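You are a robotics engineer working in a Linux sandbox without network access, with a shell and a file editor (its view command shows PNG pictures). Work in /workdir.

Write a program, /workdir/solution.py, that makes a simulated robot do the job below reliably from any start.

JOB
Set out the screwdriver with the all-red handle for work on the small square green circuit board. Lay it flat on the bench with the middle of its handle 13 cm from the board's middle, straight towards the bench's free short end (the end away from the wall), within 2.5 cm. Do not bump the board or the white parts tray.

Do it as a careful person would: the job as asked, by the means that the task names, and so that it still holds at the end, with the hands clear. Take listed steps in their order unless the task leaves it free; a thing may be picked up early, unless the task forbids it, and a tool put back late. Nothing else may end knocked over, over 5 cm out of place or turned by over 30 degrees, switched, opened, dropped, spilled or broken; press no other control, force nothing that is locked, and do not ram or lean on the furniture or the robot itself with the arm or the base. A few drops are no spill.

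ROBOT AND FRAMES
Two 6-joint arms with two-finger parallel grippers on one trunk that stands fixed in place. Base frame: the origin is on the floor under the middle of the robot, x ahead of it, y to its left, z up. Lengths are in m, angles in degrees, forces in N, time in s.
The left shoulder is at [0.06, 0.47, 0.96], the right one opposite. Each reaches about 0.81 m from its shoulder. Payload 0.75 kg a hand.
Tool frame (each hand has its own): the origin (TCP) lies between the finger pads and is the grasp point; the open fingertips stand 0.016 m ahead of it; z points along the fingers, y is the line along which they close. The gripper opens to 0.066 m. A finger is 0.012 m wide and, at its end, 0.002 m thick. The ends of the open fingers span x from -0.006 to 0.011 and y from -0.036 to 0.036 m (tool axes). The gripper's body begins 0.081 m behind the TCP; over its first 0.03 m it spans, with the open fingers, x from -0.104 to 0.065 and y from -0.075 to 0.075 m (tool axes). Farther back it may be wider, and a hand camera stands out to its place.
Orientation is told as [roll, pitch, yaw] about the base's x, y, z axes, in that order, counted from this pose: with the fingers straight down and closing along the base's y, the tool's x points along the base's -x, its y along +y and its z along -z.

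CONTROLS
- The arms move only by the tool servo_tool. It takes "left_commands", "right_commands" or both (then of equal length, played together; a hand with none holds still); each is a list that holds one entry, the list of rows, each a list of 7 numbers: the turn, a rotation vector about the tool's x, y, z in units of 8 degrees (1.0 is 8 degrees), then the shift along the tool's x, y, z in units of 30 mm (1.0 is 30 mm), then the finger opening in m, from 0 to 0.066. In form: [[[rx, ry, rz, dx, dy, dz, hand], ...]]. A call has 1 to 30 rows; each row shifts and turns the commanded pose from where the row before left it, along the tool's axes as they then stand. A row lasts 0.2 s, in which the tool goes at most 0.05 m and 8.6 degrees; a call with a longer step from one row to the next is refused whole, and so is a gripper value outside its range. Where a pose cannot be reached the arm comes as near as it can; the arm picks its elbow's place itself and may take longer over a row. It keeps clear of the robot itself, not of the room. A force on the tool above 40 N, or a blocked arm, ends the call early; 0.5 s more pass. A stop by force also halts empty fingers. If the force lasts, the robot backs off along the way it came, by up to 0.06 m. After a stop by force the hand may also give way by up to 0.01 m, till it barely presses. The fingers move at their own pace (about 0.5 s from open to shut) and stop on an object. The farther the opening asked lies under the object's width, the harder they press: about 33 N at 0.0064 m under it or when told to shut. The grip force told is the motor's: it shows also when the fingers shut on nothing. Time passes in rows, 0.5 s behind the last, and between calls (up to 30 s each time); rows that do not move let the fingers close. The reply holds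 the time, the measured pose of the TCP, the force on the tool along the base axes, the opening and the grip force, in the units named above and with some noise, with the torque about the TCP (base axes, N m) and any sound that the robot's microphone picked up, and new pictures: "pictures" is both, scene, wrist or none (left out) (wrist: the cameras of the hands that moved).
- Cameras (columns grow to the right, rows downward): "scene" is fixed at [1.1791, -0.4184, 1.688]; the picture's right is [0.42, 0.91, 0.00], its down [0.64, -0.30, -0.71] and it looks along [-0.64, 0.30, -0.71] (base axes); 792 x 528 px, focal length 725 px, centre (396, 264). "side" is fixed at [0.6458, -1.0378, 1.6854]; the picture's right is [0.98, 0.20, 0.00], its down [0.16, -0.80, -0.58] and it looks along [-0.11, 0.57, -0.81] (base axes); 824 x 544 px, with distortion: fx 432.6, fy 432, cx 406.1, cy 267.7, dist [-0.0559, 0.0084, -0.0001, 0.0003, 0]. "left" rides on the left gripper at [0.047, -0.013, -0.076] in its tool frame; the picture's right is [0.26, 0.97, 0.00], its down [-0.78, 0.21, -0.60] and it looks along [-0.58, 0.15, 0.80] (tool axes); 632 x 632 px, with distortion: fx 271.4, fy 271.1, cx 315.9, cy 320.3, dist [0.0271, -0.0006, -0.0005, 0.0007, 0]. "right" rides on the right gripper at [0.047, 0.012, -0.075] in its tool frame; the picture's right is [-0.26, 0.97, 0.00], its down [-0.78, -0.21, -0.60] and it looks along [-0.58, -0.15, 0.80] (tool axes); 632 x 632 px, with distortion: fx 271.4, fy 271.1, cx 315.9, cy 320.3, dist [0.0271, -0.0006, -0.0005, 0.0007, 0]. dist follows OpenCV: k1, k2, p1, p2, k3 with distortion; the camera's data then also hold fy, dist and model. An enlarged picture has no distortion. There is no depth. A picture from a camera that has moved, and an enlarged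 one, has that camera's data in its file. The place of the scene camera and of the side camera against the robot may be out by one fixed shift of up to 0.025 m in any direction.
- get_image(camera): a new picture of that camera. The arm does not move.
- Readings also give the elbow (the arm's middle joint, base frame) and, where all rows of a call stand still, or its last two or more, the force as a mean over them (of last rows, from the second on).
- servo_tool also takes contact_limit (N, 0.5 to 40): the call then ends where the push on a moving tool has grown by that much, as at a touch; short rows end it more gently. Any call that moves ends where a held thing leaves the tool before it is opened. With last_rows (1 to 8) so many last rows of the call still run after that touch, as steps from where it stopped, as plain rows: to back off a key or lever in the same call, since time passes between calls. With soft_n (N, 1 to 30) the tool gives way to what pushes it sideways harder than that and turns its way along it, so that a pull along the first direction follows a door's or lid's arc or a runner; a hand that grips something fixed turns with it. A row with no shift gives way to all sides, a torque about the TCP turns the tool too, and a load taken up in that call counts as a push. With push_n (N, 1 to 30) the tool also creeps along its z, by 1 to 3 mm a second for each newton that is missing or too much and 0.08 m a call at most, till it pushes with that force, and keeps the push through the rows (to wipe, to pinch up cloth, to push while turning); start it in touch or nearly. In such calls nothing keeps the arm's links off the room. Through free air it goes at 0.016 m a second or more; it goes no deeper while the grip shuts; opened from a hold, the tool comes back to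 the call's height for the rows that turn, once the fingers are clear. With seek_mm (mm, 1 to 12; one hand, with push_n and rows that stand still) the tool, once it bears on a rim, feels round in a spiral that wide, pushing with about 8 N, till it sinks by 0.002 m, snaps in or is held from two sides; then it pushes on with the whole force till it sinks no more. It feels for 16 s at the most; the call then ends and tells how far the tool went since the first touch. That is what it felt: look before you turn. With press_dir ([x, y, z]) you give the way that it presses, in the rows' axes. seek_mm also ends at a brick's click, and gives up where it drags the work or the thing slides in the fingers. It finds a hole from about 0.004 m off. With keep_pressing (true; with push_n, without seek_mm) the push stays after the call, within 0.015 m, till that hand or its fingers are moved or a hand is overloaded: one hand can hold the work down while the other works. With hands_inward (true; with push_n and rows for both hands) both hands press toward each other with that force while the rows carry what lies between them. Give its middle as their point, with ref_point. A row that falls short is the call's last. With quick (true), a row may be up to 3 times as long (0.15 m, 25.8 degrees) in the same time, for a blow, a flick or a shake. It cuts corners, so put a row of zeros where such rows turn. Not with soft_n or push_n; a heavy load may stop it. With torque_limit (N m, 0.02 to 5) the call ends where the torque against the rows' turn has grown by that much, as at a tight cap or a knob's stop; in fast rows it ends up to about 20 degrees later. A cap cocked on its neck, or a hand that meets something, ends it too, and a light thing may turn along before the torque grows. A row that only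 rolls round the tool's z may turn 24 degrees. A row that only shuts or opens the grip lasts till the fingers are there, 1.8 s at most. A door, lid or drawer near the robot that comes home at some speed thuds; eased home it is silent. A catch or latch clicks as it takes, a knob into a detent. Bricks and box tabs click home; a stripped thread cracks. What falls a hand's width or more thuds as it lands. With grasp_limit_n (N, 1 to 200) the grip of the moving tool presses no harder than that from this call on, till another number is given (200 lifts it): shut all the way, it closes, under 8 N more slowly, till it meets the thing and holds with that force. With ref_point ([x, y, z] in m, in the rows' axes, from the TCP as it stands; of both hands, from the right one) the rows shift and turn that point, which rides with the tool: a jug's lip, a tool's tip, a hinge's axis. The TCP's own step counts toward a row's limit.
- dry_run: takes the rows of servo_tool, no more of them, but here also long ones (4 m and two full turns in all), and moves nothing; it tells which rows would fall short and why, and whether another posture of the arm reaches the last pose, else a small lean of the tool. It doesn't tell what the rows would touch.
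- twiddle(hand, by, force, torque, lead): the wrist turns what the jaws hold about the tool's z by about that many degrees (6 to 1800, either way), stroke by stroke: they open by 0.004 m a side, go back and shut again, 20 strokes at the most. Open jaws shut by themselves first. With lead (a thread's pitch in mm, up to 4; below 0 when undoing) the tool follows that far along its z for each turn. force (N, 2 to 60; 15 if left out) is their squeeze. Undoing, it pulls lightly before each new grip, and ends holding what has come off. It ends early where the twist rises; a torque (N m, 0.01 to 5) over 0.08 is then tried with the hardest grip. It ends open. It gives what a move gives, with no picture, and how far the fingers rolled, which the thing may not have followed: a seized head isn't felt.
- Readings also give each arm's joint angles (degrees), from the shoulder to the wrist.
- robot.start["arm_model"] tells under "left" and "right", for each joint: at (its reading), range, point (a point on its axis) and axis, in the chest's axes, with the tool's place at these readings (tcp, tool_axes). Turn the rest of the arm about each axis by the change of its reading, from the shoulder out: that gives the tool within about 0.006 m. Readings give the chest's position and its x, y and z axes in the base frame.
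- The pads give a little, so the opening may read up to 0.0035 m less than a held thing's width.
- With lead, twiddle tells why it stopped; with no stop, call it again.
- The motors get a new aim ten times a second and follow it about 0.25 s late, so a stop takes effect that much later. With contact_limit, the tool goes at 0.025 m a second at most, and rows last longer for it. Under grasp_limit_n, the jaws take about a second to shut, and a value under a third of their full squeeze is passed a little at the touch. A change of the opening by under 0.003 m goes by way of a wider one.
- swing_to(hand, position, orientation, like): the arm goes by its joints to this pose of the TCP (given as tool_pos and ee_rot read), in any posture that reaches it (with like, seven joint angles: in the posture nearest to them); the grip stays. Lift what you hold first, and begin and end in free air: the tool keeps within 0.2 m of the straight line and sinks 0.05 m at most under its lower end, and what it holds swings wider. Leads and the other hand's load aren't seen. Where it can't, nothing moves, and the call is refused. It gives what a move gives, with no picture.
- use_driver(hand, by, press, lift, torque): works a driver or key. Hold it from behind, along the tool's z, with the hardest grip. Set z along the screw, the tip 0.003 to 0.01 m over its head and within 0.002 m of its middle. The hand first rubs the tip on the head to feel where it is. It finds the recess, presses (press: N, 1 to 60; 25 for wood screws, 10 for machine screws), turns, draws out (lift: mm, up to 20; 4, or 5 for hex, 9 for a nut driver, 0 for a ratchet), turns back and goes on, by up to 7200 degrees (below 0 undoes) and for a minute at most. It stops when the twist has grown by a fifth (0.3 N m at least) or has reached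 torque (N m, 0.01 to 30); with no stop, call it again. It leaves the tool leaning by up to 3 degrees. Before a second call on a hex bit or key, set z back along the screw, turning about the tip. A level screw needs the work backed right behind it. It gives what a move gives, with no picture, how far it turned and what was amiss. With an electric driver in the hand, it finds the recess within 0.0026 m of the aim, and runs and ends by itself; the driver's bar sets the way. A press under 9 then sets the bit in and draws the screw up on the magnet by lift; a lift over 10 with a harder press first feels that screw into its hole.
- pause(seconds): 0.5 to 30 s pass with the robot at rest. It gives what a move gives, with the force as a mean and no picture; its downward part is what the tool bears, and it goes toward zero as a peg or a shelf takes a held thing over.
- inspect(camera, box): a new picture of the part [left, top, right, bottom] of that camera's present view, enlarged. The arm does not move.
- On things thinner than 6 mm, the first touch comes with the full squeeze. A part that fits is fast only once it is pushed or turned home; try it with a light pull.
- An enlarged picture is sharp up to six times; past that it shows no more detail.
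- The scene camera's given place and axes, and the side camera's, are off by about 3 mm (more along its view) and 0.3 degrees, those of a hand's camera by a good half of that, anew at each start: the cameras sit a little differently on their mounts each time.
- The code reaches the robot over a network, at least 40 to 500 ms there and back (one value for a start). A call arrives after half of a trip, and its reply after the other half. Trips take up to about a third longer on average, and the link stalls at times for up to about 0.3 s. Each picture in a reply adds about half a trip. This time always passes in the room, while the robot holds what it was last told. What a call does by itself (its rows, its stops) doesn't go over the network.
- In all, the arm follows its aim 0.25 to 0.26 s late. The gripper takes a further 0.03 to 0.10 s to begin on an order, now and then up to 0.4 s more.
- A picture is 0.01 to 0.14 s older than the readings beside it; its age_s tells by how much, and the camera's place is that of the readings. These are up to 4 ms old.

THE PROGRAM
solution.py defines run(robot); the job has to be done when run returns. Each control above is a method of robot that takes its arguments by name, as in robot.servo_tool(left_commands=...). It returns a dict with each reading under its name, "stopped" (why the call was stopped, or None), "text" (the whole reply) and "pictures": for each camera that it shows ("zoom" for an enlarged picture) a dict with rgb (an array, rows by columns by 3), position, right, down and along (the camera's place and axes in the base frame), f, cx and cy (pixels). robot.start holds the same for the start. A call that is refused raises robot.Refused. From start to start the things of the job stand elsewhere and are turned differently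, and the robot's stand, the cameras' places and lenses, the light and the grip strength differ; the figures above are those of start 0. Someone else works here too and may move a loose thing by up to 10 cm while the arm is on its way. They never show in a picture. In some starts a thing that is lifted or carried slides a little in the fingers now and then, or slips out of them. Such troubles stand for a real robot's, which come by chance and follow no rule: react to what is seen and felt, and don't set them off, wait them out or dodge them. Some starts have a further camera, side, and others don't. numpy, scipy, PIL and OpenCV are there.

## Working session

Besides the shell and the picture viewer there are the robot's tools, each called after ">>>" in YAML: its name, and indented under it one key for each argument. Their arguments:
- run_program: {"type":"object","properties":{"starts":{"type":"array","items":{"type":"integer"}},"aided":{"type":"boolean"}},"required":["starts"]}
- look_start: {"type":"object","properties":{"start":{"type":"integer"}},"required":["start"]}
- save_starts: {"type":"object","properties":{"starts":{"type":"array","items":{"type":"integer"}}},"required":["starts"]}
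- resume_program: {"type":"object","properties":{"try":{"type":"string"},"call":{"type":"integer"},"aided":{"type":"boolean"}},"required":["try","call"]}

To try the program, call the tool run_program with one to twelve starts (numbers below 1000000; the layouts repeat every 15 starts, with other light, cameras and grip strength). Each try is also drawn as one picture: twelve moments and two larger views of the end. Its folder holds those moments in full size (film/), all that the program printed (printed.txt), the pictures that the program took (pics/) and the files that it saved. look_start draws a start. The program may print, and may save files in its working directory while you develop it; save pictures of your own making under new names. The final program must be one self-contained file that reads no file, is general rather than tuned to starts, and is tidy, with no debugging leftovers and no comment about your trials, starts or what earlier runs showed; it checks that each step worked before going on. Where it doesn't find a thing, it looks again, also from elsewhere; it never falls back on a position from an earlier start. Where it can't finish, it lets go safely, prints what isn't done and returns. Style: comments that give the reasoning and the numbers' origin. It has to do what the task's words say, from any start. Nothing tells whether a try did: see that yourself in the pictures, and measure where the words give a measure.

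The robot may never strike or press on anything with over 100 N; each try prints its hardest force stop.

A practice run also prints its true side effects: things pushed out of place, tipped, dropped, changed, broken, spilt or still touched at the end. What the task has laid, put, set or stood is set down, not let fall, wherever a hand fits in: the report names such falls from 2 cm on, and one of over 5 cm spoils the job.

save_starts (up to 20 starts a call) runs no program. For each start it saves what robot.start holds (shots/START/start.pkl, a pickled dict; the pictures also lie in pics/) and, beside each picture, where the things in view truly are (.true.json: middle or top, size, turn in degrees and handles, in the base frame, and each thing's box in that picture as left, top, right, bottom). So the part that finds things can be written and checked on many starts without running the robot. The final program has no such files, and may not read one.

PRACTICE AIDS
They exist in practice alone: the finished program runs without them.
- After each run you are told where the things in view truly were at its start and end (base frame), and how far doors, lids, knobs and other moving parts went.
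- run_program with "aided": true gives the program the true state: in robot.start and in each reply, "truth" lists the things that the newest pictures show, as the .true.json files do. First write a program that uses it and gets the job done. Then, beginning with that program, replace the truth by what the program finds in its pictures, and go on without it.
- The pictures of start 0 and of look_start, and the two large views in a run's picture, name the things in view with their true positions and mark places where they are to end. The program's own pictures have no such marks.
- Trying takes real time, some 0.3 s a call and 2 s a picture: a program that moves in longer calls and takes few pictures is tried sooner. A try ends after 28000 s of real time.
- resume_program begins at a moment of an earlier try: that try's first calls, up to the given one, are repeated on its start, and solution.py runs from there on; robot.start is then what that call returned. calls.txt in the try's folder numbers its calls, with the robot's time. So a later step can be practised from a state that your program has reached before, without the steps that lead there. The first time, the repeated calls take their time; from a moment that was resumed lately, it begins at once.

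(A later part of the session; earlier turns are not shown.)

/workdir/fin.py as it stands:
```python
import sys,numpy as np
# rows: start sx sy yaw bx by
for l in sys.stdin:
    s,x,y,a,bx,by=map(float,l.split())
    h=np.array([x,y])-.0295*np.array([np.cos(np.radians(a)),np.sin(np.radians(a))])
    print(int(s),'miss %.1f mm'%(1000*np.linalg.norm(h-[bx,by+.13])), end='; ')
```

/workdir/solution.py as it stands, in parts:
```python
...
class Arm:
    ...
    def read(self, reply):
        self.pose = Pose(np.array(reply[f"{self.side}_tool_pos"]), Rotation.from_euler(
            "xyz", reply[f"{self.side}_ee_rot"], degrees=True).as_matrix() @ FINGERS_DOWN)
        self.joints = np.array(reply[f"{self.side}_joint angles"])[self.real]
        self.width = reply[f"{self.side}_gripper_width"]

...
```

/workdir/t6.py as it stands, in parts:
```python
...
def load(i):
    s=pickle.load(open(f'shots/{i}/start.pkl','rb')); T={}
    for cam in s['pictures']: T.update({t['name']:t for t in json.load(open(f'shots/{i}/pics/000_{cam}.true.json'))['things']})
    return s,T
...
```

```bash
cd /workdir; python fin.py <<'E'
720012 .389 .078 -177 .421 -.052
730018 .469 -.027 172 .5 -.157
740009 .372 -.033 143 .391 -.18
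801001 .362 -.025 139 .385 -.178
812347 .413 -.086 152 .442 -.227
823456 .404 -.082 -65 .385 -.178
834563 .456 .003 -178 .489 -.124
845671 .361 -.028 139 .385 -.178
856784 .363 -.068 -136 .391 -.18
867891 .398 -.065 131 .417 -.216
878903 .457 .0 -178 .489 -.124
889017 .388 .083 -179 .421 -.052
E
echo; export OMP_NUM_THREADS=1 OPENBLAS_NUM_THREADS=1; python t15.py 23 feat23.pkl; python - <<'E'
import pickle,collections,numpy as np
D=collections.defaultdict(list)
for f,cam,c,gs,x in pickle.load(open('/workdir/feat23.pkl','rb')):
    b=max(x,key=lambda x:x['score']+.35*x['shaft'])
    if b['score']+.35*b['shaft']>.75 and cam in('scene','side'): D[f.split('/')[1]].append((cam,b['h'][0][:2]))
for r,v in D.items():
    p=open(f'/workdir/runs/{r}/printed.txt').read()
    if 'Setback' in p: print(r,'front',p.count('no longer'),'left',p.count('left the tool'),'slipped',p.count('slipped'),[f"{b[0]} {np.linalg.norm(a[1]-b[1])*1000:.0f}" for a,b in zip(v,v[1:])])
E
md5sum solution.py; grep -nE "open\(|truth|pickle|import (os|sys|time)" solution.py
```

```text
720012 miss 3.0 mm; 730018 miss 4.5 mm; 740009 miss 4.6 mm; 801001 miss 3.7 mm; 812347 miss 4.1 mm; 823456 miss 9.8 mm; 834563 miss 4.0 mm; 845671 miss 1.9 mm; 856784 miss 7.2 mm; 867891 miss 1.3 mm; 878903 miss 5.6 mm; 889017 miss 6.5 mm; 
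109
023_start600000 front 1 left 0 slipped 0 ['scene 87', 'scene 313']
023_start610006 front 1 left 1 slipped 0 ['scene 61', 'scene 203', 'scene 167']
023_start630003 front 1 left 0 slipped 0 ['scene 77', 'scene 211']
023_start660006 front 0 left 3 slipped 1 ['scene 40', 'scene 15', 'side 18', 'scene 282']
023_start670012 front 1 left 2 slipped 1 ['side 15', 'side 1', 'side 79', 'side 28', 'side 40', 'side 283']
023_start680003 front 0 left 2 slipped 1 ['scene 14', 'side 13', 'scene 165']
026_start740009 front 1 left 0 slipped 0 ['scene 84', 'scene 257']
026_start801001 front 0 left 1 slipped 0 ['scene 140', 'scene 169']
026_start823456 front 1 left 0 slipped 0 ['scene 71', 'scene 367']
026_start856784 front 1 left 0 slipped 0 ['scene 75', 'scene 146']
026_start889017 front 1 left 3 slipped 0 ['scene 60', 'scene 69', 'scene 6', 'scene 1', 'scene 254']
8ac97ee9abb8b70eef6f8a3be44c1836  solution.py
```

View /workdir/runs/026_start823456/film.png

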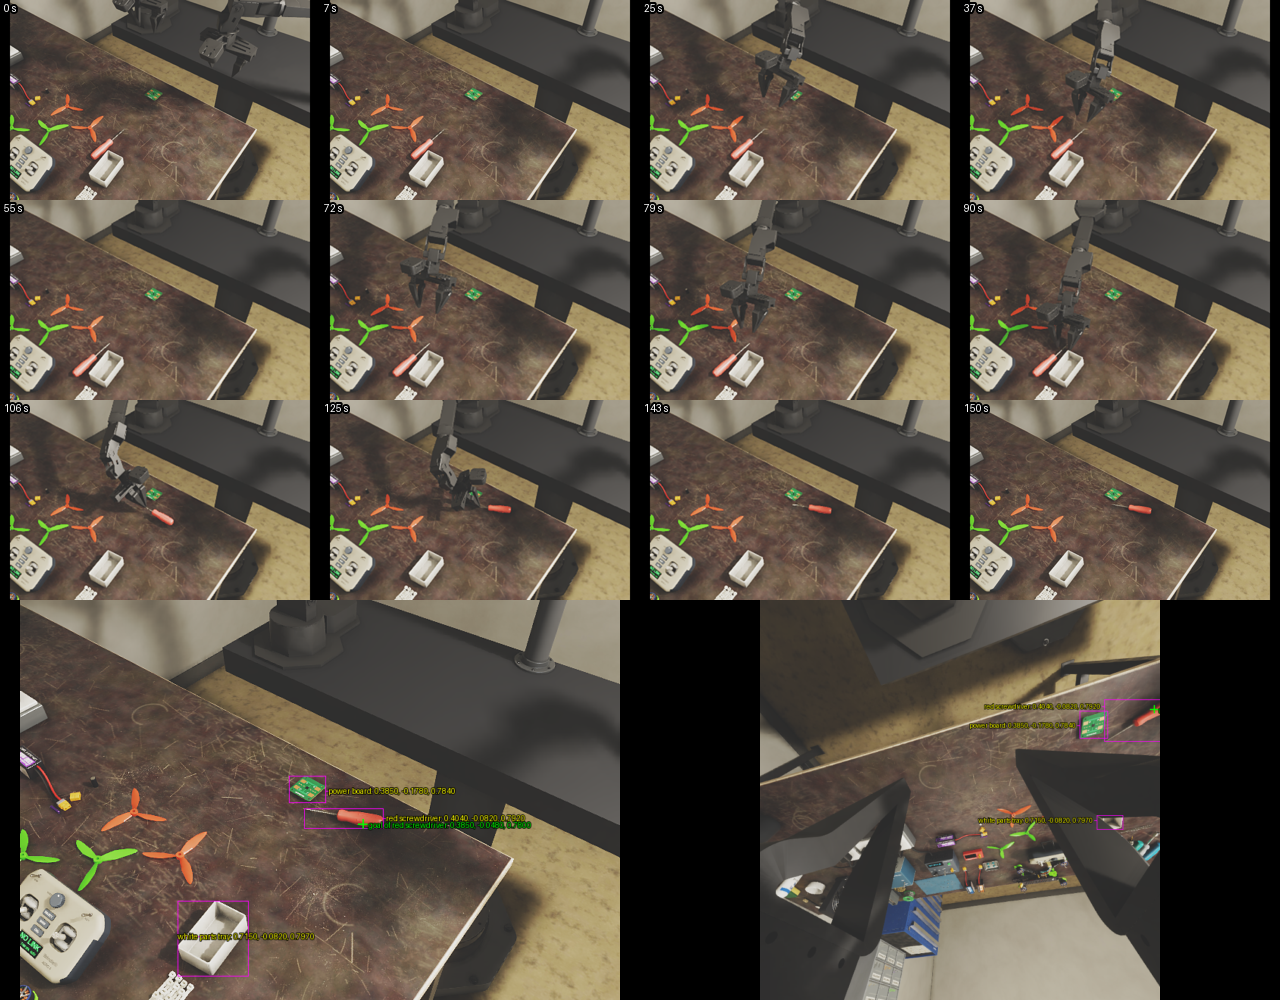

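```bash
cd /workdir && md5sum solution.py final_solution.py && python3 -m py_compile solution.py && echo compiled && wc -l solution.py && grep -nE "open\(|truth|pickle|imwrite|\.save\(" solution.py; ls runs | tail -30
```

```text
8ac97ee9abb8b70eef6f8a3be44c1836  solution.py
8ac97ee9abb8b70eef6f8a3be44c1836  final_solution.py
compiled
1284 solution.py
021_start56789
022_start1004
022_start1005
022_start1013
023_start600000
023_start610006
023_start620012
023_start630003
023_start640009
023_start650015
023_start660006
023_start670012
023_start680003
023_start690009
023_start700015
023_start710006
024_start2023
025_start680003
026_start720012
026_start730018
026_start740009
026_start801001
026_start812347
026_start823456
026_start834563
026_start845671
026_start856784
026_start867891
026_start878903
026_start889017
```

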